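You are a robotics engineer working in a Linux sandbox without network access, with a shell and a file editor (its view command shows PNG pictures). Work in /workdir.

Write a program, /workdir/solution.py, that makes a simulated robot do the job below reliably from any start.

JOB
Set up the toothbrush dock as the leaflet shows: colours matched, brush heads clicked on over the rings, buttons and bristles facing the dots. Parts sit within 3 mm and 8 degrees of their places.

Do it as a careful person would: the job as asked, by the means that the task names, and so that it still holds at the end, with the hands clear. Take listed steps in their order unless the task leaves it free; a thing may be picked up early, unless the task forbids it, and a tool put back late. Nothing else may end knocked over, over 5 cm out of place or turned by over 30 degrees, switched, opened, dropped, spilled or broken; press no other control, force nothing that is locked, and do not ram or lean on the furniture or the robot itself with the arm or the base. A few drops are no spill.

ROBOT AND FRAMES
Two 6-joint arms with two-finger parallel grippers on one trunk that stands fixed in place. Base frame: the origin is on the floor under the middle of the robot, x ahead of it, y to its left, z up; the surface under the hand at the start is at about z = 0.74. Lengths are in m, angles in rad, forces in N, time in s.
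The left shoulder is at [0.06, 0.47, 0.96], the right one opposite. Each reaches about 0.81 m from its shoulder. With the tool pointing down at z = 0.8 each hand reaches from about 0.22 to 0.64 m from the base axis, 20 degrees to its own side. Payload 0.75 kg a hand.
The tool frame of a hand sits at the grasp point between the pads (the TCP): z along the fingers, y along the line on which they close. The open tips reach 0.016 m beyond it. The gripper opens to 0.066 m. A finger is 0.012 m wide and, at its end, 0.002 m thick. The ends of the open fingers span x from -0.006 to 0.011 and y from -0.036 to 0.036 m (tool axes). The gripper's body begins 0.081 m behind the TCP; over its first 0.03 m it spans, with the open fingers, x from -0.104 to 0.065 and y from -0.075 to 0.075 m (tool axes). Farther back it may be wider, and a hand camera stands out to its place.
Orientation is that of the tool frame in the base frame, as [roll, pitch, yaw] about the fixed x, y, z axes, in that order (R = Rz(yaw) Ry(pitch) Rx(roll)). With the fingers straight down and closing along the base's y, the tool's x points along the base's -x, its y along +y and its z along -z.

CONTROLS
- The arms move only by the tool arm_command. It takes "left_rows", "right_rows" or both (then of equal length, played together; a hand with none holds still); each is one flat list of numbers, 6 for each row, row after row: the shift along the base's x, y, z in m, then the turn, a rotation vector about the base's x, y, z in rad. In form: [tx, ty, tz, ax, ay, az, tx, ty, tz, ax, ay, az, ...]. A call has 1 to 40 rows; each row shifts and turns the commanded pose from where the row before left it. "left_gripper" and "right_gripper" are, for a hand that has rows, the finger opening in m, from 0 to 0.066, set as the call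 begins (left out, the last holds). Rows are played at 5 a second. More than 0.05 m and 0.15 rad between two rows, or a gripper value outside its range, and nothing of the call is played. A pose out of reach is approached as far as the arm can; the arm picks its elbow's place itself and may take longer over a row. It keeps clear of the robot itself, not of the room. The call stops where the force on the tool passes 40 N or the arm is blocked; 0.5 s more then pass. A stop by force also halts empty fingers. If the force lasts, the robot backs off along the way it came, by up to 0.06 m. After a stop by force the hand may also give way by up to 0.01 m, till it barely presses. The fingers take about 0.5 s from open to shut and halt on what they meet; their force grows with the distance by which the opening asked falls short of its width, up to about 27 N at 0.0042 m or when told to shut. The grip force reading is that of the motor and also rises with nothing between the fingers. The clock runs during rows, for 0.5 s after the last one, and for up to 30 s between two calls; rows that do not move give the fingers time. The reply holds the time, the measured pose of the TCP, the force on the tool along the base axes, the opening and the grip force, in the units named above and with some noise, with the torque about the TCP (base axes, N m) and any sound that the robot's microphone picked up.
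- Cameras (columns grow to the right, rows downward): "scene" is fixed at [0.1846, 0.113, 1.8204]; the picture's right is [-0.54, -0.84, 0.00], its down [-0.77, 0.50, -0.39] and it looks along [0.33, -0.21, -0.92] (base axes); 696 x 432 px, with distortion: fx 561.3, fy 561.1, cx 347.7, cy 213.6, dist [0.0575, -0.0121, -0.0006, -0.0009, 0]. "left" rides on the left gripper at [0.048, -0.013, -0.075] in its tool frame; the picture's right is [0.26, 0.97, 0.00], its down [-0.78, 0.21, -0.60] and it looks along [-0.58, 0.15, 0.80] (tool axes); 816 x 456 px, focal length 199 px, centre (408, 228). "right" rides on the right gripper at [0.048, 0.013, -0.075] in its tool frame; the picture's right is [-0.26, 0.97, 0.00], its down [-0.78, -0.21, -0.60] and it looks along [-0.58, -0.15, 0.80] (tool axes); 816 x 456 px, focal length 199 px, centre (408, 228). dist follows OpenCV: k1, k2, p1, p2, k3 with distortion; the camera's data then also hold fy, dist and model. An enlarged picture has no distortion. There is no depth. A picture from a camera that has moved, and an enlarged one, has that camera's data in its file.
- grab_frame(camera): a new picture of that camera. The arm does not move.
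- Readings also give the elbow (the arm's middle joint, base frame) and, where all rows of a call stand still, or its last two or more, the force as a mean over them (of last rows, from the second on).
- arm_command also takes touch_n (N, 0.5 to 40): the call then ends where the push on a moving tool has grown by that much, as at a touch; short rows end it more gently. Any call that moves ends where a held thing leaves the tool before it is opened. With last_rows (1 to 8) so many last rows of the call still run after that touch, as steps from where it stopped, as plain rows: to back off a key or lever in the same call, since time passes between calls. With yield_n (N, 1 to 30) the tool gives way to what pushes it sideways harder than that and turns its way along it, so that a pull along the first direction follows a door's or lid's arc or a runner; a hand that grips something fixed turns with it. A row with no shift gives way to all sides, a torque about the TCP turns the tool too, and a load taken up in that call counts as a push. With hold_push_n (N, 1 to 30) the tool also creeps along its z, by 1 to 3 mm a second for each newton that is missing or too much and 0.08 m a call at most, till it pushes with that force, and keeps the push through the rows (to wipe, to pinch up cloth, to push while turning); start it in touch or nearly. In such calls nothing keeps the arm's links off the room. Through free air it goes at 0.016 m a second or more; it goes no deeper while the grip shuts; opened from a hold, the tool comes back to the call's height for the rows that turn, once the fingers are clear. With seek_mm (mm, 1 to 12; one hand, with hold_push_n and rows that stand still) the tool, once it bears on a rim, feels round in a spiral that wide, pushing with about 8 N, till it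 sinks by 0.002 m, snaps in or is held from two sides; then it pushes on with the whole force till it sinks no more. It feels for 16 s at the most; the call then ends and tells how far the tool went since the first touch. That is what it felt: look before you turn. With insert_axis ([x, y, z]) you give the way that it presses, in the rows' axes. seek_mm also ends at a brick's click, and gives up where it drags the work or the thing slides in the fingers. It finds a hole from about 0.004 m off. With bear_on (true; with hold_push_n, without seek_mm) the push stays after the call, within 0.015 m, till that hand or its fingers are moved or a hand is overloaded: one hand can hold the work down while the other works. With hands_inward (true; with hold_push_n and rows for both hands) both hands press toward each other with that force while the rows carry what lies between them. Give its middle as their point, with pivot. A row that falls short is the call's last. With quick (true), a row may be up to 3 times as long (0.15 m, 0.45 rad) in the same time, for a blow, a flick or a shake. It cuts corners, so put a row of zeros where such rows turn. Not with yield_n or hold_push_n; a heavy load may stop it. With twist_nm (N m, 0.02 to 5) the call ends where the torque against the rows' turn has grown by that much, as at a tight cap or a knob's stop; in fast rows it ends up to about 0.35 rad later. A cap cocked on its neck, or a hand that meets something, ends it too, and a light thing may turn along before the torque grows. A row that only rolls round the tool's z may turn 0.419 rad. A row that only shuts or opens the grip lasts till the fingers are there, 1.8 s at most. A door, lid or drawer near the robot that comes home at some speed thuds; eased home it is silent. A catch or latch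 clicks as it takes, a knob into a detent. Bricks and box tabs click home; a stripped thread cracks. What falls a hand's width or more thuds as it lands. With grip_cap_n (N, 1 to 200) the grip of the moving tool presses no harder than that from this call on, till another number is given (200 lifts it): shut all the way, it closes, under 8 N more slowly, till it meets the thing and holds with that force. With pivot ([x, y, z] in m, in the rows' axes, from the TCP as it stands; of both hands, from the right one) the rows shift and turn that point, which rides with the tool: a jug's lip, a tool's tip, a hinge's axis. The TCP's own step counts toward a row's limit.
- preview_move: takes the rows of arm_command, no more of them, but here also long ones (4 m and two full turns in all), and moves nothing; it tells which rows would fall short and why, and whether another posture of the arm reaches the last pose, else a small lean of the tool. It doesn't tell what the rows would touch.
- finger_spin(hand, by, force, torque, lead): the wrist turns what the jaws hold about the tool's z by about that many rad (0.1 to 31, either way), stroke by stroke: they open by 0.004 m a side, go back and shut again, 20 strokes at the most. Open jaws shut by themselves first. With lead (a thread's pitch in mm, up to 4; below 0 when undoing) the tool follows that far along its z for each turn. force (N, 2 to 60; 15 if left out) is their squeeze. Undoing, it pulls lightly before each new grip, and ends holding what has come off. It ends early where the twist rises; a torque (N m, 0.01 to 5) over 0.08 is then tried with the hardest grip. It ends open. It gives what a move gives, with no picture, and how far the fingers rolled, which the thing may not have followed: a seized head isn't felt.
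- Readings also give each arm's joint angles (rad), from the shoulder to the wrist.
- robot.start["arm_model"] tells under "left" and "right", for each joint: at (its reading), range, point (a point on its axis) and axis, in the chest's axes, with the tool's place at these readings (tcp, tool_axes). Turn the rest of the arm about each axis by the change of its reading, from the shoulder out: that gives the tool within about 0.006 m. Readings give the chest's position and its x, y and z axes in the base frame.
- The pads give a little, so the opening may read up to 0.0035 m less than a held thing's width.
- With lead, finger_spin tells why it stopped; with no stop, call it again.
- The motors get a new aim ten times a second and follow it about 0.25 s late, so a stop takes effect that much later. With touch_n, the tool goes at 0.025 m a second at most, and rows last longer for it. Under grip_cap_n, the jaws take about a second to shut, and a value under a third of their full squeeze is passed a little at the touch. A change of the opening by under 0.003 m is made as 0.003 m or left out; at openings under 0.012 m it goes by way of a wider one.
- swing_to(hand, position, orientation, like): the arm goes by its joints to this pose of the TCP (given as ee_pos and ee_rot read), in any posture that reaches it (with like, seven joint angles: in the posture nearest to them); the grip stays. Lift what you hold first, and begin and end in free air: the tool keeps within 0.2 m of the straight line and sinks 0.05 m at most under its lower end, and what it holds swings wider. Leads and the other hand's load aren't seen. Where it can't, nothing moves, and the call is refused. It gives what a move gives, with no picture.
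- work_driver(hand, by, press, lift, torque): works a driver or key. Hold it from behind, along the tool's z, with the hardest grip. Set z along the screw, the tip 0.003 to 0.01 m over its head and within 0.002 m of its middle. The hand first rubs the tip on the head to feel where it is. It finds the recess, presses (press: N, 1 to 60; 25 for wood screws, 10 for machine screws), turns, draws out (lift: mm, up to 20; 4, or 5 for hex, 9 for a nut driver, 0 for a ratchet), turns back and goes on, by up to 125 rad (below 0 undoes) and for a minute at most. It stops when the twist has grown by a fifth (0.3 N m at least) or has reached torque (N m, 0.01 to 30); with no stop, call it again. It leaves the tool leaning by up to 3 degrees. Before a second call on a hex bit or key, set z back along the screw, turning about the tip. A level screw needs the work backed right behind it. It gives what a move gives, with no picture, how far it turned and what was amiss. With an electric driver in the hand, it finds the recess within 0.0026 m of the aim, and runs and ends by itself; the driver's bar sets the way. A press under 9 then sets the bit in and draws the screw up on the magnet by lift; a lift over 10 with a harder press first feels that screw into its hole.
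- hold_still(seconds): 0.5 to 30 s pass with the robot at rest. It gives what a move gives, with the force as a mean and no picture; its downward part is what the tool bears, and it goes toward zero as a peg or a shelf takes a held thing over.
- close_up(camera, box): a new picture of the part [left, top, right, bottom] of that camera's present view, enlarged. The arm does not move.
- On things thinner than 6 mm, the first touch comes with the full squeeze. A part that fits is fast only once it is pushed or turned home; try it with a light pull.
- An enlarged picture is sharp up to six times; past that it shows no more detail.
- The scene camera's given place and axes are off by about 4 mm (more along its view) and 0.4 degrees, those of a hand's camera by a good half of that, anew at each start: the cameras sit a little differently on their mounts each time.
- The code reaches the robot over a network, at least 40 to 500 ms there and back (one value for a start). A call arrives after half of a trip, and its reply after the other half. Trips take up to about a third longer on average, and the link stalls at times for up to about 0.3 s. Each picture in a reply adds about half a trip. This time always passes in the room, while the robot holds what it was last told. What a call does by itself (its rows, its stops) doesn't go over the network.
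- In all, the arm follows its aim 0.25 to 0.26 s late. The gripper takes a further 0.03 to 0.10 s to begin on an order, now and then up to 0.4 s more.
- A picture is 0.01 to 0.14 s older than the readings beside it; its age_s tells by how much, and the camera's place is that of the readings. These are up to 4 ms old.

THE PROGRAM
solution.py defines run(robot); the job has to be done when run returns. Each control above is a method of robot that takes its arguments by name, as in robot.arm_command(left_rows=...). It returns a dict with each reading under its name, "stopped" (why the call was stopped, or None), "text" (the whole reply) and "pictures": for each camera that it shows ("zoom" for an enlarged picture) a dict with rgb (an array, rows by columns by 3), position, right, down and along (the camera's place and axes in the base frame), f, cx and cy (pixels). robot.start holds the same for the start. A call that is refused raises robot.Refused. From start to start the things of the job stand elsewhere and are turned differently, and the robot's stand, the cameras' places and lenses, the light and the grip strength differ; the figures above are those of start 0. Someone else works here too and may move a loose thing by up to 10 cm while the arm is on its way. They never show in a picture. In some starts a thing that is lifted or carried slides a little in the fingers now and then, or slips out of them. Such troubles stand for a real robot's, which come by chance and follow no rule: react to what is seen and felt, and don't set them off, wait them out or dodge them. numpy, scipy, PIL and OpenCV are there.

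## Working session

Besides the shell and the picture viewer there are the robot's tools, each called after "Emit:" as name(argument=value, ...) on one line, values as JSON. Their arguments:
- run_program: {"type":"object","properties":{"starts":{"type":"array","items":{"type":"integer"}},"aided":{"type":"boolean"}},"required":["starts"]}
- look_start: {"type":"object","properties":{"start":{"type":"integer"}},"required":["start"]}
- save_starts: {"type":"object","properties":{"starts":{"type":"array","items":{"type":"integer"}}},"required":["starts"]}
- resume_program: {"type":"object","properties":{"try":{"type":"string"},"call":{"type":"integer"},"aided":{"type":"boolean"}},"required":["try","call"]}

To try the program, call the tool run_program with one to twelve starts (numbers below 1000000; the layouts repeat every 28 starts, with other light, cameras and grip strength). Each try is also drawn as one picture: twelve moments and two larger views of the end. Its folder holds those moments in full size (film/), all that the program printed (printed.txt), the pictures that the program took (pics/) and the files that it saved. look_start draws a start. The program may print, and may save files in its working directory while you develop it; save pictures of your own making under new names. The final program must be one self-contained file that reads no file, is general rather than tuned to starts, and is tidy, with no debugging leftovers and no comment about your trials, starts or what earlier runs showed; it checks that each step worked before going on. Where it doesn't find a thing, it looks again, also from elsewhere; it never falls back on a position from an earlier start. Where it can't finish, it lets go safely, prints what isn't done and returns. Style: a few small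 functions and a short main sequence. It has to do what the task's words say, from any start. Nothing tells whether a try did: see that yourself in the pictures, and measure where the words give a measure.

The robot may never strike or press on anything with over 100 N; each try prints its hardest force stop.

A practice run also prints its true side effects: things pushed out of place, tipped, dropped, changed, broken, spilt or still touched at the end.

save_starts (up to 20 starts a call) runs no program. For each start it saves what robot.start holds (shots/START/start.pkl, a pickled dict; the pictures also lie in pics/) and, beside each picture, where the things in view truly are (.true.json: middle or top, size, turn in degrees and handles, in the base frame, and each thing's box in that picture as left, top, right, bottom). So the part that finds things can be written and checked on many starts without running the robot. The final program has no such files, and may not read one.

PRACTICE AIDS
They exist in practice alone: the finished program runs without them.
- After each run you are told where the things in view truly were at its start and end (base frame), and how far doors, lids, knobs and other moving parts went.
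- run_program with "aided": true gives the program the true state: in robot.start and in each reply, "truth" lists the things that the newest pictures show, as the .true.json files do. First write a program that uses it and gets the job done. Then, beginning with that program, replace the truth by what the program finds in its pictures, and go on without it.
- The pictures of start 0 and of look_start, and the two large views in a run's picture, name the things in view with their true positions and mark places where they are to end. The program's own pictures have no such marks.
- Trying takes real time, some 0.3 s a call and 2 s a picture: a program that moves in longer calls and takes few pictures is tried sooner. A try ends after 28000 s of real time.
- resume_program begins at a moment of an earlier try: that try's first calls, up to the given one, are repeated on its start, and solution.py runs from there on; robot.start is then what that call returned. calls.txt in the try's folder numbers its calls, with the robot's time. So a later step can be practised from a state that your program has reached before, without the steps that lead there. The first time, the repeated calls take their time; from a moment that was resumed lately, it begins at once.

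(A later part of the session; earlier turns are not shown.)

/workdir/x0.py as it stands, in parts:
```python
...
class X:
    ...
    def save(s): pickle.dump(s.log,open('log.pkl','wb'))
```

Emit:
run_program(starts=[300,301,302,303,304,305,306,307,308,309,310,311])

```text
start 300: the program ran to its end; ended at 1436 s after 767 calls; force stops 0; side effects: none; picture: runs/052_start300/film.png
truly, at the start (base frame, m): toothbrush dock middle [0.559, -0.125, 0.761], turned 125.0 degrees; teal toothbrush handle middle [0.466, 0.277, 0.82], turned -91.0 degrees; teal marker ring middle [0.349, -0.368, 0.744], turned 143.0 degrees; pink toothbrush handle middle [0.533, 0.166, 0.82], turned -91.0 degrees; pink marker ring middle [0.562, -0.471, 0.749], turned -104.0 degrees; blue toothbrush handle middle [0.463, 0.167, 0.82], turned -91.0 degrees; blue marker ring middle [0.383, -0.278, 0.744], turned -135.0 degrees; yellow toothbrush handle middle [0.536, 0.276, 0.82], turned -91.0 degrees; yellow marker ring middle [0.63, -0.479, 0.749], turned 177.0 degrees; rinse beaker middle [0.687, -0.425, 0.781], turned 8.0 degrees; sand timer middle [0.404, 0.076, 0.78], turned -119.0 degrees; brush head middle [0.518, -0.349, 0.785], turned -90.0 degrees; brush head middle [0.518, -0.393, 0.785], turned -90.0 degrees; brush head middle [0.518, -0.437, 0.785], turned -90.0 degrees; brush head middle [0.518, -0.481, 0.785], turned -90.0 degrees; brush head tray middle [0.515, -0.415, 0.749], turned -90.0 degrees
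truly, at the end (base frame, m): toothbrush dock middle [0.559, -0.125, 0.761], turned 125.0 degrees; teal toothbrush handle middle [0.603, -0.199, 0.837], turned 125.0 degrees; teal marker ring middle [0.603, -0.199, 0.891], turned 25.0 degrees; pink toothbrush handle middle [0.578, -0.163, 0.837], turned 125.0 degrees; pink marker ring middle [0.578, -0.163, 0.891], turned 155.0 degrees; blue toothbrush handle middle [0.553, -0.127, 0.837], turned 125.0 degrees; blue marker ring middle [0.553, -0.127, 0.891], turned 3.0 degrees; yellow toothbrush handle middle [0.527, -0.091, 0.837], turned 126.0 degrees; yellow marker ring middle [0.527, -0.091, 0.891], turned -147.0 degrees; rinse beaker middle [0.495, -0.035, 0.803], turned 6.0 degrees; sand timer middle [0.626, -0.232, 0.802], turned -83.0 degrees; brush head middle [0.529, -0.09, 0.935], turned 126.0 degrees; brush head middle [0.554, -0.126, 0.935], turned 125.0 degrees; brush head middle [0.58, -0.162, 0.935], turned 125.0 degrees; brush head middle [0.605, -0.198, 0.935], turned 125.0 degrees; brush head tray middle [0.506, -0.423, 0.749], turned -90.0 degrees
The dock is set up.

start 301: the program ran to its end; ended at 1748 s after 937 calls; force stops 0; side effects: none; picture: runs/052_start301/film.png
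truly, at the start (base frame, m): toothbrush dock middle [0.473, 0.147, 0.761], turned 109.0 degrees; teal toothbrush handle middle [0.457, 0.511, 0.82], turned -85.0 degrees; teal marker ring middle [0.382, -0.3, 0.744], turned 128.0 degrees; pink toothbrush handle middle [0.537, 0.408, 0.82], turned -85.0 degrees; pink marker ring middle [0.533, -0.241, 0.749], turned -34.0 degrees; blue toothbrush handle middle [0.467, 0.402, 0.82], turned -85.0 degrees; blue marker ring middle [0.493, -0.037, 0.744], turned 11.0 degrees; yellow toothbrush handle middle [0.527, 0.518, 0.82], turned -85.0 degrees; yellow marker ring middle [0.301, -0.106, 0.744], turned -100.0 degrees; rinse beaker middle [0.545, -0.165, 0.786], turned -90.0 degrees; sand timer middle [0.482, 0.601, 0.78], turned -92.0 degrees; brush head middle [0.468, -0.099, 0.785], turned -90.0 degrees; brush head middle [0.468, -0.143, 0.785], turned -90.0 degrees; brush head middle [0.468, -0.187, 0.785], turned -90.0 degrees; brush head middle [0.468, -0.231, 0.785], turned -90.0 degrees; brush head tray middle [0.465, -0.165, 0.749], turned -90.0 degrees
truly, at the end (base frame, m): toothbrush dock middle [0.473, 0.147, 0.761], turned 109.0 degrees; teal toothbrush handle middle [0.495, 0.064, 0.837], turned 111.0 degrees; teal marker ring middle [0.495, 0.063, 0.891], turned 31.0 degrees; pink toothbrush handle middle [0.481, 0.105, 0.837], turned 109.0 degrees; pink marker ring middle [0.48, 0.106, 0.891], turned -44.0 degrees; blue toothbrush handle middle [0.467, 0.147, 0.837], turned 107.0 degrees; blue marker ring middle [0.466, 0.147, 0.891], turned -103.0 degrees; yellow toothbrush handle middle [0.452, 0.189, 0.837], turned 108.0 degrees; yellow marker ring middle [0.452, 0.189, 0.891], turned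 -80.0 degrees; rinse beaker middle [0.437, 0.251, 0.803], turned -152.0 degrees; sand timer middle [0.508, 0.026, 0.802], turned -31.0 degrees; brush head middle [0.497, 0.064, 0.935], turned 110.0 degrees; brush head middle [0.483, 0.106, 0.935], turned 106.0 degrees; brush head middle [0.469, 0.148, 0.935], turned 105.0 degrees; brush head middle [0.454, 0.189, 0.935], turned 106.0 degrees; handle tray middle [0.457, 0.456, 0.748], turned -85.0 degrees
Trying again: the pink ring has slid in the fingers
Trying again: the head did not click on
Trying again: the head does not sit right
The dock is set up.

start 302: the program ran to its end; ended at 1061 s after 700 calls; force stops 0; side effects: none; picture: runs/052_start302/film.png
truly, at the start (base frame, m): toothbrush dock middle [0.456, -0.014, 0.761], turned -5.0 degrees; teal toothbrush handle middle [0.464, 0.333, 0.82], turned -87.0 degrees; teal marker ring middle [0.607, -0.504, 0.744], turned 71.0 degrees; pink toothbrush handle middle [0.539, 0.227, 0.82], turned -87.0 degrees; pink marker ring middle [0.417, -0.496, 0.744], turned 118.0 degrees; blue toothbrush handle middle [0.469, 0.223, 0.82], turned -87.0 degrees; blue marker ring middle [0.518, -0.295, 0.749], turned 54.0 degrees; yellow toothbrush handle middle [0.534, 0.337, 0.82], turned -87.0 degrees; yellow marker ring middle [0.295, -0.28, 0.744], turned -135.0 degrees; rinse beaker middle [0.555, -0.185, 0.781], turned 170.0 degrees; sand timer middle [0.463, 0.121, 0.78], turned -78.0 degrees; brush head middle [0.468, -0.299, 0.785], turned -90.0 degrees; brush head middle [0.468, -0.343, 0.785], turned -90.0 degrees; brush head middle [0.468, -0.387, 0.785], turned -90.0 degrees; brush head middle [0.468, -0.431, 0.785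], turned -90.0 degrees; brush head tray middle [0.465, -0.365, 0.749], turned -90.0 degrees
truly, at the end (base frame, m): toothbrush dock middle [0.456, -0.014, 0.761], turned -5.0 degrees; teal toothbrush handle middle [0.371, -0.001, 0.837], turned -6.0 degrees; teal marker ring middle [0.371, -0.001, 0.891], turned 79.0 degrees; pink toothbrush handle middle [0.415, -0.005, 0.837], turned -4.0 degrees; blue toothbrush handle middle [0.459, -0.009, 0.837], turned -5.0 degrees; blue marker ring middle [0.458, -0.009, 0.891], turned -26.0 degrees; yellow toothbrush handle middle [0.503, -0.012, 0.837], turned -6.0 degrees; yellow marker ring middle [0.502, -0.012, 0.891], turned 119.0 degrees; rinse beaker middle [0.566, -0.024, 0.803], turned 168.0 degrees; sand timer middle [0.331, 0.002, 0.802], turned 49.0 degrees; brush head middle [0.502, -0.014, 0.935], turned -6.0 degrees; brush head middle [0.459, -0.011, 0.935], turned -5.0 degrees; brush head middle [0.415, -0.007, 0.935], turned -4.0 degrees; brush head middle [0.371, -0.003, 0.935], turned -5.0 degrees; brush head tray middle [0.468, -0.363, 0.749], turned -90.0 degrees; handle tray middle [0.462, 0.278, 0.748], turned -87.0 degrees
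The dock is set up.

start 303: the program ran to its end; ended at 1254 s after 788 calls; force stops 0; side effects: none; picture: runs/052_start303/film.png
truly, at the start (base frame, m): toothbrush dock middle [0.439, -0.116, 0.761], turned -80.0 degrees; teal toothbrush handle middle [0.454, 0.282, 0.82], turned -92.0 degrees; teal marker ring middle [0.363, -0.393, 0.749], turned 130.0 degrees; pink toothbrush handle middle [0.521, 0.17, 0.82], turned -92.0 degrees; pink marker ring middle [0.301, -0.363, 0.744], turned 38.0 degrees; blue toothbrush handle middle [0.451, 0.172, 0.82], turned -92.0 degrees; blue marker ring middle [0.363, -0.323, 0.749], turned 71.0 degrees; yellow toothbrush handle middle [0.524, 0.28, 0.82], turned -92.0 degrees; yellow marker ring middle [0.427, -0.442, 0.749], turned 149.0 degrees; rinse beaker middle [0.739, -0.386, 0.781], turned 176.0 degrees; sand timer middle [0.533, 0.082, 0.78], turned 16.0 degrees; brush head middle [0.468, -0.349, 0.785], turned -90.0 degrees; brush head middle [0.468, -0.393, 0.785], turned -90.0 degrees; brush head middle [0.468, -0.437, 0.785], turned -90.0 degrees; brush head middle [0.468, -0.481, 0.785], turned -90.0 degrees; brush head tray middle [0.465, -0.415, 0.749], turned -90.0 degrees
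truly, at the end (base frame, m): toothbrush dock middle [0.439, -0.116, 0.761], turned -80.0 degrees; teal toothbrush handle middle [0.43, -0.03, 0.837], turned -79.0 degrees; teal marker ring middle [0.43, -0.03, 0.891], turned 32.0 degrees; pink toothbrush handle middle [0.438, -0.073, 0.837], turned -79.0 degrees; pink marker ring middle [0.438, -0.074, 0.891], turned 154.0 degrees; blue toothbrush handle middle [0.446, -0.117, 0.837], turned -80.0 degrees; blue marker ring middle [0.446, -0.117, 0.891], turned 36.0 degrees; yellow toothbrush handle middle [0.454, -0.16, 0.837], turned -79.0 degrees; yellow marker ring middle [0.454, -0.16, 0.891], turned -125.0 degrees; rinse beaker middle [0.459, -0.224, 0.803], turned -25.0 degrees; sand timer middle [0.422, 0.009, 0.802], turned -2.0 degrees; brush head middle [0.452, -0.16, 0.935], turned -80.0 degrees; brush head middle [0.444, -0.117, 0.935], turned -81.0 degrees; brush head middle [0.436, -0.074, 0.935], turned -79.0 degrees; brush head middle [0.428, -0.03, 0.935], turned -81.0 degrees; brush head tray middle [0.466, -0.415, 0.749], turned -90.0 degrees
Trying again: the blue ring is not where it was
Trying again: the beaker is not where it was
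The dock is set up.

start 304: the program ran to its end; ended at 1453 s after 881 calls; force stops 0; side effects: none; picture: runs/052_start304/film.png
truly, at the start (base frame, m): toothbrush dock middle [0.416, -0.093, 0.761], turned 68.0 degrees; teal toothbrush handle middle [0.507, 0.25, 0.82], turned -95.0 degrees; teal marker ring middle [0.494, -0.544, 0.744], turned -172.0 degrees; pink toothbrush handle middle [0.567, 0.135, 0.82], turned -95.0 degrees; blue toothbrush handle middle [0.497, 0.141, 0.82], turned -95.0 degrees; blue marker ring middle [0.377, -0.284, 0.744], turned -69.0 degrees; yellow toothbrush handle middle [0.576, 0.244, 0.82], turned -95.0 degrees; yellow marker ring middle [0.342, -0.504, 0.744], turned -139.0 degrees; rinse beaker middle [0.608, -0.414, 0.786], turned -90.0 degrees; sand timer middle [0.459, 0.283, 0.785], turned 76.0 degrees; brush head middle [0.532, -0.348, 0.785], turned -90.0 degrees; brush head middle [0.531, -0.392, 0.785], turned -90.0 degrees; brush head middle [0.531, -0.436, 0.785], turned -90.0 degrees; brush head middle [0.531, -0.48, 0.785], turned -90.0 degrees; brush head tray middle [0.528, -0.414, 0.749], turned -90.0 degrees; handle tray middle [0.497, 0.196, 0.748], turned -95.0 degrees
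truly, at the end (base frame, m): toothbrush dock middle [0.416, -0.093, 0.761], turned 68.0 degrees; teal toothbrush handle middle [0.378, -0.171, 0.837], turned 70.0 degrees; teal marker ring middle [0.378, -0.171, 0.891], turned 120.0 degrees; pink toothbrush handle middle [0.395, -0.13, 0.837], turned 67.0 degrees; pink marker ring middle [0.394, -0.13, 0.891], turned -106.0 degrees; blue toothbrush handle middle [0.411, -0.089, 0.837], turned 68.0 degrees; blue marker ring middle [0.411, -0.089, 0.891], turned -164.0 degrees; yellow toothbrush handle middle [0.428, -0.049, 0.837], turned 68.0 degrees; yellow marker ring middle [0.428, -0.048, 0.891], turned 20.0 degrees; rinse beaker middle [0.458, 0.008, 0.803], turned -37.0 degrees; sand timer middle [0.363, -0.207, 0.802], turned 53.0 degrees; brush head middle [0.43, -0.049, 0.935], turned 68.0 degrees; brush head middle [0.413, -0.09, 0.935], turned 68.0 degrees; brush head middle [0.397, -0.131, 0.935], turned 68.0 degrees; brush head middle [0.38, -0.171, 0.936], turned 69.0 degrees; brush head tray middle [0.529, -0.414, 0.749], turned -90.0 degrees
Trying again: the beaker is not where it was
The dock is set up.

start 305: the program ran to its end; ended at 1072 s after 769 calls; force stops 0; side effects: none; picture: runs/052_start305/film.png
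truly, at the start (base frame, m): toothbrush dock middle [0.448, 0.028, 0.761], turned -1.0 degrees; teal toothbrush handle middle [0.455, 0.331, 0.82], turned -90.0 degrees; teal marker ring middle [0.301, -0.301, 0.744], turned 168.0 degrees; pink toothbrush handle middle [0.526, 0.221, 0.82], turned -90.0 degrees; pink marker ring middle [0.46, -0.509, 0.744], turned -170.0 degrees; blue toothbrush handle middle [0.456, 0.221, 0.82], turned -90.0 degrees; blue marker ring middle [0.466, -0.242, 0.744], turned -46.0 degrees; yellow marker ring middle [0.311, -0.345, 0.744], turned -169.0 degrees; rinse beaker middle [0.595, -0.202, 0.781], turned 159.0 degrees; sand timer middle [0.43, 0.137, 0.78], turned -31.0 degrees; brush head middle [0.468, -0.299, 0.785], turned -90.0 degrees; brush head middle [0.468, -0.343, 0.785], turned -90.0 degrees; brush head middle [0.468, -0.387, 0.785], turned -90.0 degrees; brush head middle [0.468, -0.431, 0.785], turned -90.0 degrees; brush head tray middle [0.465, -0.365, 0.749], turned -90.0 degrees; handle tray middle [0.451, 0.276, 0.748], turned -90.0 degrees
truly, at the end (base frame, m): toothbrush dock middle [0.449, 0.028, 0.761], turned -1.0 degrees; teal toothbrush handle middle [0.363, 0.035, 0.837], turned -3.0 degrees; teal marker ring middle [0.363, 0.035, 0.891], turned -58.0 degrees; pink toothbrush handle middle [0.407, 0.034, 0.837], turned -3.0 degrees; pink marker ring middle [0.406, 0.034, 0.891], turned 134.0 degrees; blue toothbrush handle middle [0.45, 0.034, 0.837], turned -2.0 degrees; blue marker ring middle [0.451, 0.034, 0.891], turned 102.0 degrees; yellow toothbrush handle middle [0.494, 0.033, 0.837], turned -1.0 degrees; yellow marker ring middle [0.495, 0.033, 0.891], turned -99.0 degrees;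 rinse beaker middle [0.558, 0.027, 0.803], turned -113.0 degrees; sand timer middle [0.323, 0.035, 0.802], turned 131.0 degrees; brush head middle [0.494, 0.031, 0.935], turned -4.0 degrees; brush head middle [0.45, 0.032, 0.935], turned -1.0 degrees; brush head middle [0.407, 0.032, 0.935], turned -2.0 degrees; brush head middle [0.363, 0.033, 0.935], turned -1.0 degrees; brush head tray middle [0.47, -0.363, 0.749], turned -90.0 degrees
Trying again: the yellow ring is not where it was
The dock is set up.

start 306: the program ran to its end; ended at 915 s after 672 calls; force stops 0; side effects: none; picture: runs/052_start306/film.png
truly, at the start (base frame, m): toothbrush dock middle [0.497, 0.052, 0.761], turned -6.0 degrees; teal toothbrush handle middle [0.433, 0.328, 0.82], turned -90.0 degrees; teal marker ring middle [0.461, -0.509, 0.744], turned -25.0 degrees; pink toothbrush handle middle [0.504, 0.218, 0.82], turned -90.0 degrees; pink marker ring middle [0.421, -0.501, 0.744], turned -126.0 degrees; blue toothbrush handle middle [0.434, 0.218, 0.82], turned -90.0 degrees; blue marker ring middle [0.353, -0.227, 0.744], turned 40.0 degrees; yellow toothbrush handle middle [0.503, 0.328, 0.82], turned -90.0 degrees; yellow marker ring middle [0.562, -0.451, 0.749], turned 87.0 degrees; rinse beaker middle [0.636, -0.398, 0.781], turned -1.0 degrees; sand timer middle [0.483, 0.261, 0.785], turned 154.0 degrees; brush head middle [0.468, -0.299, 0.785], turned -90.0 degrees; brush head middle [0.468, -0.343, 0.785], turned -90.0 degrees; brush head middle [0.468, -0.387, 0.785], turned -90.0 degrees; brush head middle [0.468, -0.431, 0.785], turned -90.0 degrees; brush head tray middle [0.465, -0.365, 0.749], turned -90.0 degrees
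truly, at the end (base frame, m): toothbrush dock middle [0.462, 0.034, 0.761], turned -16.0 degrees; teal toothbrush handle middle [0.382, 0.064, 0.837], turned -17.0 degrees; teal marker ring middle [0.381, 0.063, 0.891], turned -84.0 degrees; pink toothbrush handle middle [0.424, 0.051, 0.837], turned -16.0 degrees; pink marker ring middle [0.424, 0.051, 0.891], turned 171.0 degrees; blue toothbrush handle middle [0.466, 0.039, 0.837], turned -17.0 degrees; blue marker ring middle [0.466, 0.038, 0.891], turned 175.0 degrees; yellow toothbrush handle middle [0.508, 0.026, 0.837], turned -16.0 degrees; yellow marker ring middle [0.508, 0.026, 0.891], turned 39.0 degrees; rinse beaker middle [0.568, 0.003, 0.803], turned 112.0 degrees; sand timer middle [0.344, 0.075, 0.802], turned 93.0 degrees; brush head middle [0.508, 0.024, 0.935], turned -19.0 degrees; brush head middle [0.465, 0.037, 0.935], turned -17.0 degrees; brush head middle [0.423, 0.049, 0.935], turned -17.0 degrees; brush head middle [0.381, 0.062, 0.935], turned -17.0 degrees; brush head tray middle [0.471, -0.362, 0.749], turned -90.0 degrees
The dock is set up.

start 307: the program ran to its end; ended at 1213 s after 696 calls; force stops 0; side effects: none; picture: runs/052_start307/film.png
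truly, at the start (base frame, m): toothbrush dock middle [0.424, -0.041, 0.761], turned -137.0 degrees; teal toothbrush handle middle [0.429, 0.311, 0.82], turned -78.0 degrees; teal marker ring middle [0.556, -0.453, 0.749], turned -153.0 degrees; pink toothbrush handle middle [0.52, 0.217, 0.82], turned -78.0 degrees; pink marker ring middle [0.416, -0.5, 0.744], turned 35.0 degrees; blue toothbrush handle middle [0.451, 0.203, 0.82], turned -78.0 degrees; blue marker ring middle [0.48, -0.237, 0.744], turned 98.0 degrees; yellow toothbrush handle middle [0.498, 0.325, 0.82], turned -78.0 degrees; yellow marker ring middle [0.434, -0.336, 0.749], turned 130.0 degrees; rinse beaker middle [0.634, -0.192, 0.781], turned 41.0 degrees; sand timer middle [0.427, 0.254, 0.785], turned 30.0 degrees; brush head middle [0.468, -0.299, 0.785], turned -90.0 degrees; brush head middle [0.468, -0.343, 0.785], turned -90.0 degrees; brush head middle [0.468, -0.387, 0.785], turned -90.0 degrees; brush head middle [0.468, -0.431, 0.785], turned -90.0 degrees; brush head tray middle [0.465, -0.365, 0.749], turned -90.0 degrees
truly, at the end (base frame, m): toothbrush dock middle [0.424, -0.041, 0.761], turned -137.0 degrees; teal toothbrush handle middle [0.491, 0.013, 0.837], turned -138.0 degrees; teal marker ring middle [0.492, 0.013, 0.891], turned -21.0 degrees; pink toothbrush handle middle [0.459, -0.017, 0.837], turned -135.0 degrees; pink marker ring middle [0.459, -0.017, 0.891], turned -27.0 degrees; blue toothbrush handle middle [0.427, -0.047, 0.837], turned -138.0 degrees; blue marker ring middle [0.427, -0.047, 0.891], turned -143.0 degrees; yellow toothbrush handle middle [0.394, -0.077, 0.837], turned -138.0 degrees; yellow marker ring middle [0.394, -0.077, 0.891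], turned -141.0 degrees; rinse beaker middle [0.344, -0.115, 0.803], turned -10.0 degrees; sand timer middle [0.52, 0.04, 0.802], turned -151.0 degrees; brush head middle [0.393, -0.075, 0.935], turned -137.0 degrees; brush head middle [0.425, -0.045, 0.935], turned -137.0 degrees; brush head middle [0.458, -0.016, 0.935], turned -137.0 degrees; brush head middle [0.49, 0.014, 0.935], turned -135.0 degrees; brush head tray middle [0.465, -0.363, 0.749], turned -90.0 degrees
The dock is set up.

start 308: the program ran to its end; ended at 1350 s after 819 calls; force stops 0; side effects: none; picture: runs/052_start308/film.png
truly, at the start (base frame, m): toothbrush dock middle [0.525, -0.069, 0.761], turned 63.0 degrees; teal toothbrush handle middle [0.511, 0.287, 0.82], turned -87.0 degrees; teal marker ring middle [0.523, -0.502, 0.744], turned -129.0 degrees; pink toothbrush handle middle [0.587, 0.181, 0.82], turned -87.0 degrees; pink marker ring middle [0.394, -0.352, 0.749], turned 96.0 degrees; blue toothbrush handle middle [0.517, 0.177, 0.82], turned -87.0 degrees; blue marker ring middle [0.421, -0.321, 0.749], turned -9.0 degrees; yellow toothbrush handle middle [0.581, 0.291, 0.82], turned -87.0 degrees; yellow marker ring middle [0.353, -0.233, 0.744], turned -122.0 degrees; rinse beaker middle [0.604, -0.336, 0.786], turned 3.0 degrees; sand timer middle [0.687, 0.369, 0.78], turned 67.0 degrees; brush head middle [0.51, -0.3, 0.785], turned -90.0 degrees; brush head middle [0.51, -0.344, 0.785], turned -90.0 degrees; brush head middle [0.51, -0.388, 0.785], turned -90.0 degrees; brush head middle [0.51, -0.432, 0.785], turned -90.0 degrees; brush head tray middle [0.507, -0.366, 0.749], turned -90.0 degrees
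truly, at the end (base frame, m): toothbrush dock middle [0.525, -0.069, 0.761], turned 63.0 degrees; teal toothbrush handle middle [0.481, -0.143, 0.837], turned 64.0 degrees; teal marker ring middle [0.481, -0.143, 0.891], turned 174.0 degrees; pink toothbrush handle middle [0.501, -0.104, 0.837], turned 63.0 degrees; pink marker ring middle [0.501, -0.104, 0.891], turned 142.0 degrees; blue toothbrush handle middle [0.521, -0.065, 0.837], turned 65.0 degrees; blue marker ring middle [0.521, -0.065, 0.891], turned 112.0 degrees; yellow toothbrush handle middle [0.54, -0.025, 0.837], turned 64.0 degrees; yellow marker ring middle [0.54, -0.025, 0.891], turned 113.0 degrees; rinse beaker middle [0.575, 0.028, 0.803], turned 135.0 degrees; sand timer middle [0.463, -0.179, 0.802], turned 144.0 degrees; brush head middle [0.542, -0.026, 0.936], turned 63.0 degrees; brush head middle [0.522, -0.066, 0.935], turned 63.0 degrees; brush head middle [0.503, -0.105, 0.935], turned 65.0 degrees; brush head middle [0.483, -0.144, 0.935], turned 63.0 degrees; brush head tray middle [0.508, -0.367, 0.749], turned -90.0 degrees
The dock is set up.

start 309: the program ran to its end; ended at 1271 s after 1020 calls; force stops 0; side effects: none; picture: runs/052_start309/film.png
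truly, at the start (base frame, m): toothbrush dock middle [0.475, -0.089, 0.761], turned -1.0 degrees; teal toothbrush handle middle [0.503, 0.267, 0.82], turned -94.0 degrees; teal marker ring middle [0.353, -0.318, 0.744], turned -164.0 degrees; pink toothbrush handle middle [0.566, 0.153, 0.82], turned -94.0 degrees; pink marker ring middle [0.561, -0.358, 0.749], turned -68.0 degrees; blue toothbrush handle middle [0.496, 0.158, 0.82], turned -94.0 degrees; blue marker ring middle [0.525, -0.227, 0.744], turned -141.0 degrees; yellow toothbrush handle middle [0.573, 0.263, 0.82], turned -94.0 degrees; yellow marker ring middle [0.349, -0.425, 0.744], turned -149.0 degrees; rinse beaker middle [0.638, -0.224, 0.781], turned 120.0 degrees; sand timer middle [0.43, 0.295, 0.785], turned 29.0 degrees; brush head middle [0.518, -0.299, 0.785], turned -90.0 degrees; brush head middle [0.518, -0.343, 0.785], turned -90.0 degrees; brush head middle [0.518, -0.387, 0.785], turned -90.0 degrees; brush head middle [0.518, -0.431, 0.785], turned -90.0 degrees; handle tray middle [0.495, 0.213, 0.748], turned -94.0 degrees
truly, at the end (base frame, m): toothbrush dock middle [0.475, -0.089, 0.761], turned -1.0 degrees; teal toothbrush handle middle [0.389, -0.081, 0.837], turned -2.0 degrees; teal marker ring middle [0.389, -0.081, 0.891], turned 91.0 degrees; pink toothbrush handle middle [0.433, -0.082, 0.837], turned -2.0 degrees; pink marker ring middle [0.433, -0.082, 0.891], turned -99.0 degrees; blue toothbrush handle middle [0.477, -0.083, 0.837], turned -1.0 degrees; blue marker ring middle [0.477, -0.083, 0.891], turned -72.0 degrees; yellow toothbrush handle middle [0.521, -0.084, 0.837], turned -1.0 degrees; yellow marker ring middle [0.521, -0.084, 0.891], turned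 156.0 degrees; rinse beaker middle [0.585, -0.092, 0.803], turned 149.0 degrees; sand timer middle [0.349, -0.08, 0.802], turned -123.0 degrees; brush head middle [0.521, -0.086, 0.935], turned -3.0 degrees; brush head middle [0.477, -0.085, 0.935], turned -1.0 degrees; brush head middle [0.433, -0.084, 0.935], turned -1.0 degrees; brush head middle [0.389, -0.083, 0.935], turned 0.0 degrees; brush head tray middle [0.518, -0.364, 0.749], turned -90.0 degrees
Trying again: the blue handle does not sit right
Trying again: the pink ring does not go in
Trying again: the pink ring does not go in
The dock is set up.

start 310: the program ran to its end; ended at 1033 s after 686 calls; force stops 0; side effects: none; picture: runs/052_start310/film.png
truly, at the start (base frame, m): toothbrush dock middle [0.492, -0.039, 0.761], turned -26.0 degrees; teal toothbrush handle middle [0.474, 0.287, 0.82], turned -81.0 degrees; teal marker ring middle [0.341, -0.5, 0.744], turned 22.0 degrees; pink toothbrush handle middle [0.559, 0.189, 0.82], turned -81.0 degrees; pink marker ring middle [0.473, -0.452, 0.749], turned -179.0 degrees; blue toothbrush handle middle [0.49, 0.178, 0.82], turned -81.0 degrees; blue marker ring middle [0.414, -0.222, 0.744], turned 24.0 degrees; yellow toothbrush handle middle [0.543, 0.297, 0.82], turned -81.0 degrees; yellow marker ring middle [0.431, -0.507, 0.744], turned 56.0 degrees; rinse beaker middle [0.698, -0.272, 0.781], turned -99.0 degrees; sand timer middle [0.364, 0.204, 0.785], turned -96.0 degrees; brush head middle [0.518, -0.299, 0.785], turned -90.0 degrees; brush head middle [0.518, -0.343, 0.785], turned -90.0 degrees; brush head middle [0.518, -0.387, 0.785], turned -90.0 degrees; brush head middle [0.518, -0.431, 0.785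], turned -90.0 degrees; handle tray middle [0.477, 0.232, 0.748], turned -81.0 degrees
truly, at the end (base frame, m): toothbrush dock middle [0.492, -0.039, 0.761], turned -26.0 degrees; teal toothbrush handle middle [0.418, 0.005, 0.837], turned -27.0 degrees; teal marker ring middle [0.417, 0.005, 0.891], turned 176.0 degrees; pink toothbrush handle middle [0.457, -0.015, 0.837], turned -26.0 degrees; pink marker ring middle [0.458, -0.015, 0.891], turned 138.0 degrees; blue toothbrush handle middle [0.497, -0.034, 0.837], turned -26.0 degrees; blue marker ring middle [0.497, -0.034, 0.891], turned 161.0 degrees; yellow toothbrush handle middle [0.536, -0.054, 0.837], turned -26.0 degrees; yellow marker ring middle [0.536, -0.054, 0.891], turned -9.0 degrees; rinse beaker middle [0.591, -0.088, 0.803], turned -22.0 degrees; sand timer middle [0.382, 0.022, 0.802], turned 179.0 degrees; brush head middle [0.535, -0.056, 0.935], turned -27.0 degrees; brush head middle [0.496, -0.036, 0.935], turned -27.0 degrees; brush head middle [0.456, -0.017, 0.935], turned -27.0 degrees; brush head middle [0.417, 0.003, 0.935], turned -28.0 degrees; brush head tray middle [0.52, -0.362, 0.749], turned -91.0 degrees
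The dock is set up.

start 311: the program ran to its end; ended at 1220 s after 781 calls; force stops 0; side effects: none; picture: runs/052_start311/film.png
truly, at the start (base frame, m): toothbrush dock middle [0.447, -0.095, 0.761], turned -7.0 degrees; teal toothbrush handle middle [0.427, 0.335, 0.82], turned -87.0 degrees; teal marker ring middle [0.64, -0.491, 0.744], turned -81.0 degrees; pink toothbrush handle middle [0.504, 0.229, 0.82], turned -87.0 degrees; pink marker ring middle [0.296, -0.422, 0.744], turned -124.0 degrees; blue toothbrush handle middle [0.434, 0.225, 0.82], turned -87.0 degrees; blue marker ring middle [0.327, -0.266, 0.744], turned -148.0 degrees; yellow toothbrush handle middle [0.497, 0.339, 0.82], turned -87.0 degrees; yellow marker ring middle [0.43, -0.451, 0.749], turned 12.0 degrees; rinse beaker middle [0.549, -0.305, 0.786], turned 98.0 degrees; sand timer middle [0.318, 0.121, 0.78], turned -66.0 degrees; brush head middle [0.468, -0.299, 0.785], turned -90.0 degrees; brush head middle [0.468, -0.343, 0.785], turned -90.0 degrees; brush head middle [0.468, -0.387, 0.785], turned -90.0 degrees; brush head middle [0.468, -0.431, 0.785], turned -90.0 degrees; brush head tray middle [0.465, -0.365, 0.749], turned -90.0 degrees
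truly, at the end (base frame, m): toothbrush dock middle [0.447, -0.094, 0.761], turned -7.0 degrees; teal toothbrush handle middle [0.362, -0.078, 0.837], turned -8.0 degrees; teal marker ring middle [0.362, -0.078, 0.891], turned -88.0 degrees; pink toothbrush handle middle [0.405, -0.083, 0.837], turned -8.0 degrees; pink marker ring middle [0.405, -0.083, 0.891], turned -99.0 degrees; blue toothbrush handle middle [0.449, -0.089, 0.837], turned -7.0 degrees; blue marker ring middle [0.449, -0.089, 0.891], turned 95.0 degrees; yellow toothbrush handle middle [0.493, -0.094, 0.837], turned -7.0 degrees; yellow marker ring middle [0.493, -0.094, 0.891], turned -42.0 degrees; rinse beaker middle [0.556, -0.108, 0.803], turned -97.0 degrees; sand timer middle [0.323, -0.073, 0.802], turned -179.0 degrees; brush head middle [0.493, -0.096, 0.935], turned -6.0 degrees; brush head middle [0.449, -0.091, 0.935], turned -7.0 degrees; brush head middle [0.405, -0.085, 0.935], turned -5.0 degrees; brush head middle [0.362, -0.08, 0.935], turned -8.0 degrees; brush head tray middle [0.467, -0.364, 0.749], turned -90.0 degrees
Trying again: the teal ring is not where it was
The dock is set up.
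```

```bash
cd /workdir && cmp solution.py final_052.py && echo same && ls runs/052_start302 runs/052_start302/film | head -40; ls runs/052_start302/pics | grep -v json | tail -5; for d in runs/052_start*; do echo "$d thud/drop: $(grep -ci 'thud\|left the tool' $d/calls.txt)"; done
```

```text
same
runs/052_start302:
calls.txt
film
film.png
pics
printed.txt
solution.py

runs/052_start302/film:
00_0s.png
01_38s.png
02_77s.png
03_119s.png
04_178s.png
05_261s.png
06_333s.png
07_461s.png
08_633s.png
09_783s.png
10_916s.png
11_1061s.png
735_zoom.png
748_zoom.png
749_zoom.png
753_zoom.png
754_zoom.png
runs/052_start300 thud/drop: 0
runs/052_start301 thud/drop: 0
runs/052_start302 thud/drop: 0
runs/052_start303 thud/drop: 0
runs/052_start304 thud/drop: 0
runs/052_start305 thud/drop: 0
runs/052_start306 thud/drop: 0
runs/052_start307 thud/drop: 0
runs/052_start308 thud/drop: 0
runs/052_start309 thud/drop: 0
runs/052_start310 thud/drop: 0
runs/052_start311 thud/drop: 0
```

View /workdir/runs/052_start302/film.png

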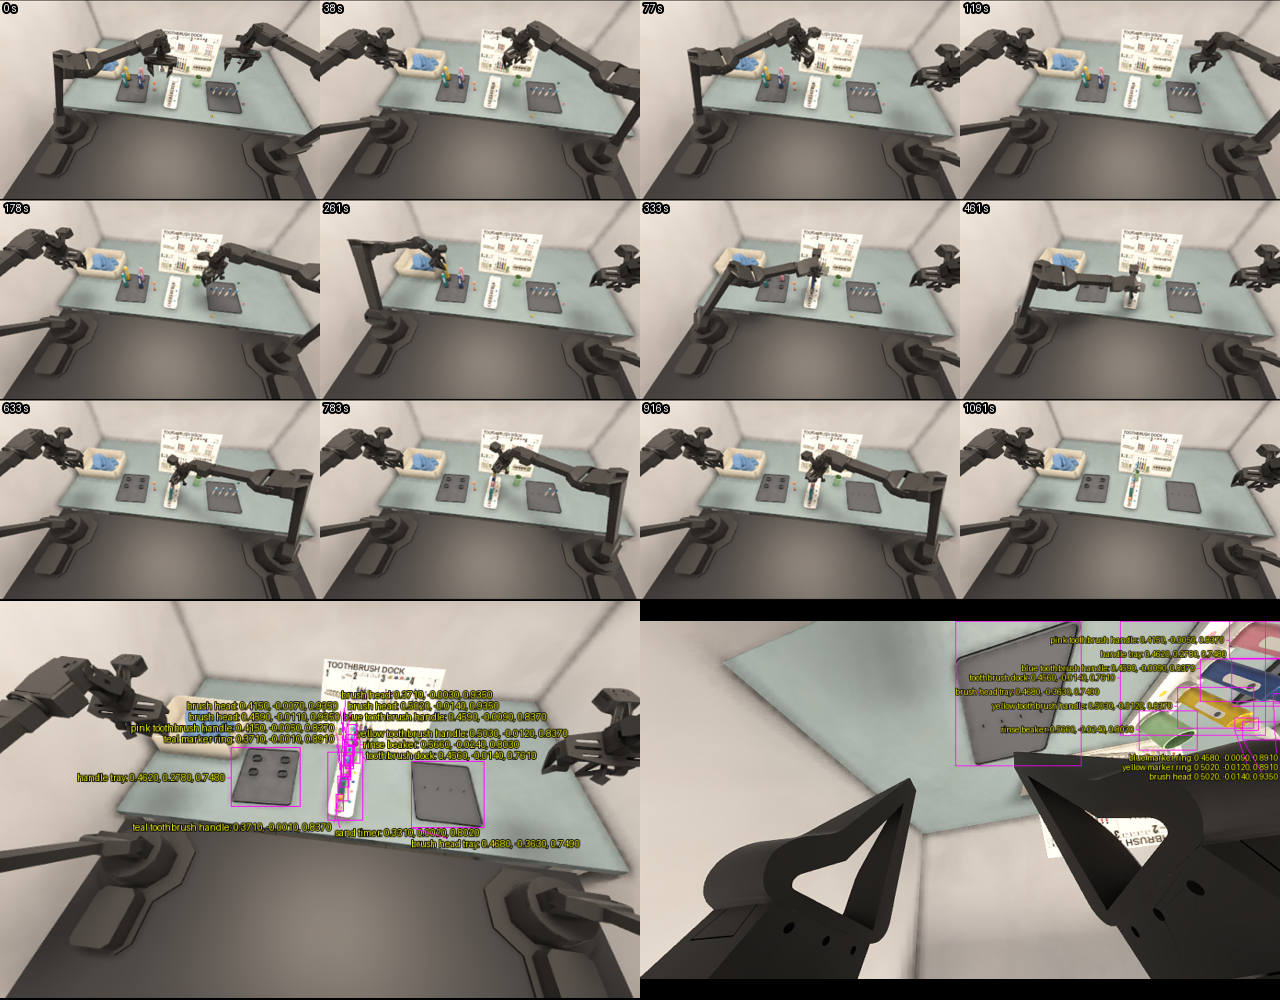

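```bash
cd /workdir && cmp solution.py final_052.py && echo same && cat runs/052_start302/printed.txt | tail -40 && ls runs/052_start302 runs/052_start302/film && ls runs/052_start302/pics | grep png | tail -40
```

```text
same
The dock is set up.
runs/052_start302:
calls.txt
film
film.png
pics
printed.txt
solution.py

runs/052_start302/film:
00_0s.png
01_38s.png
02_77s.png
03_119s.png
04_178s.png
05_261s.png
06_333s.png
07_461s.png
08_633s.png
09_783s.png
10_916s.png
11_1061s.png
638_zoom.png
641_zoom.png
644_zoom.png
645_zoom.png
646_zoom.png
647_zoom.png
650_zoom.png
651_zoom.png
658_zoom.png
659_zoom.png
660_zoom.png
672_zoom.png
673_zoom.png
674_zoom.png
676_zoom.png
678_zoom.png
680_zoom.png
682_zoom.png
689_zoom.png
691_zoom.png
692_zoom.png
695_zoom.png
696_zoom.png
707_zoom.png
708_zoom.png
712_zoom.png
713_zoom.png
716_zoom.png
718_zoom.png
720_zoom.png
722_zoom.png
728_zoom.png
730_zoom.png
731_zoom.png
734_zoom.png
735_zoom.png
748_zoom.png
749_zoom.png
753_zoom.png
754_zoom.png
```

```bash
cd /workdir && P=runs/052_start302/pics && python3 - <<'E'
from PIL import Image, ImageDraw
import glob
fs=sorted(glob.glob('/workdir/runs/052_start302/pics/*.png'))[-30:]
W,H=300,300
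im=Image.new('RGB',(W*6,H*5))
for i,f in enumerate(fs):
    a=Image.open(f).convert('RGB'); a.thumbnail((W,H))
    ImageDraw.Draw(a).text((3,3),f.split('/')[-1],fill=(255,0,0))
    im.paste(a,((i%6)*W,(i//6)*H))
im.save('/workdir/v/last302.png')
E
```

```text
(no output)
```

View /workdir/v/last302.png

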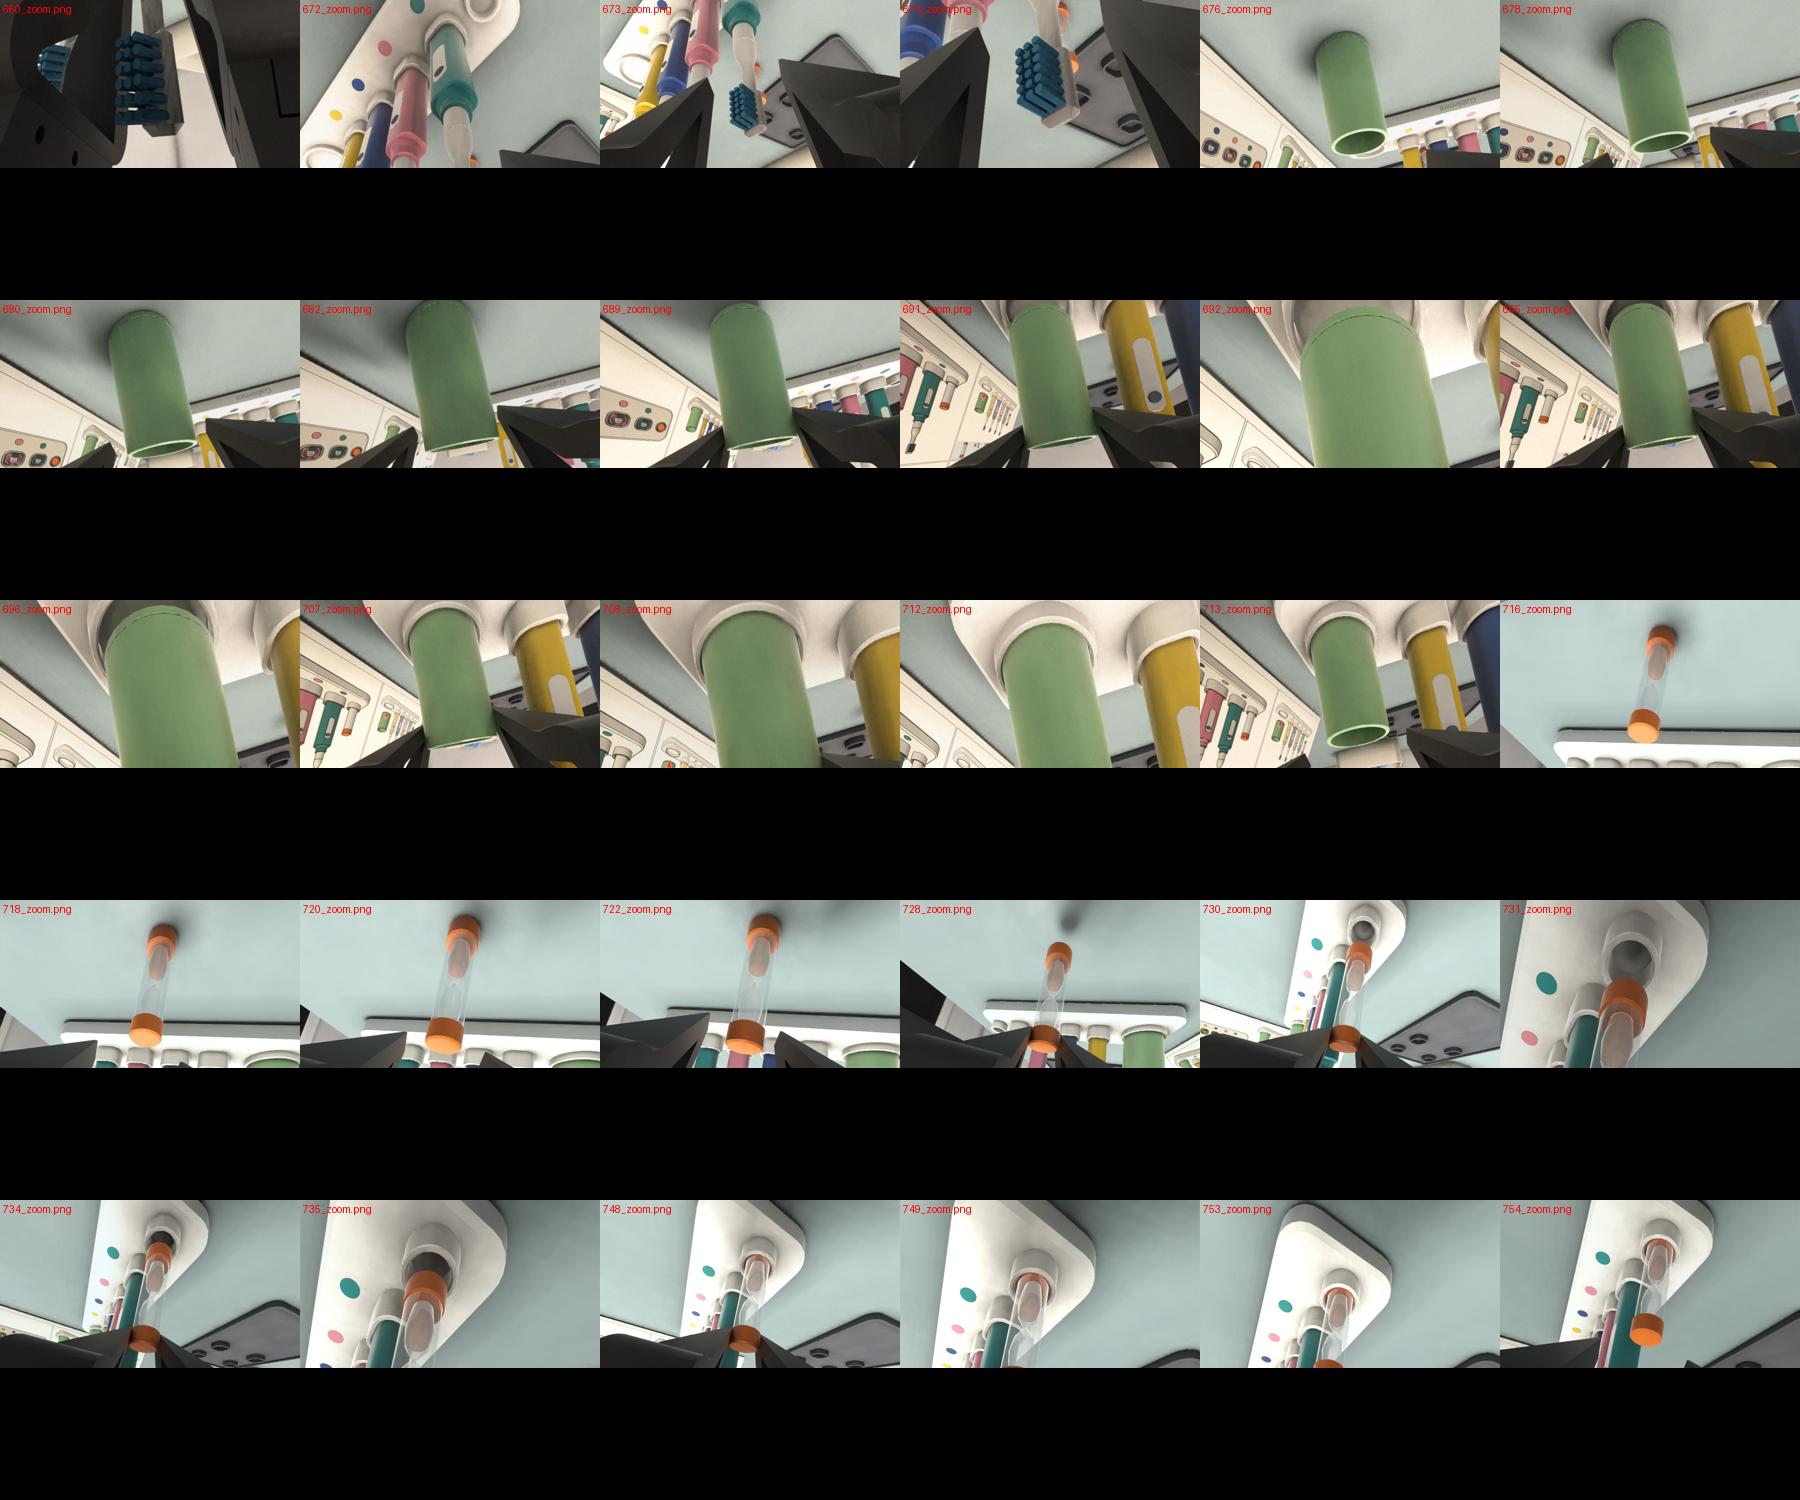

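```bash
cd /workdir && python3 - <<'E'
from PIL import Image
fs=['/workdir/runs/052_start302/pics/%d_zoom.png'%n for n in (672,673)]
ims=[Image.open(f).convert('RGB') for f in fs]
ims=[a.resize((int(a.width*1.5),int(a.height*1.5)),Image.LANCZOS) for a in ims]
im=Image.new('RGB',(max(a.width for a in ims),sum(a.height for a in ims)))
y=0
for a in ims: im.paste(a,(0,y)); y+=a.height
im.save('/workdir/v/pink302.png')
E
```

```text
(no output)
```

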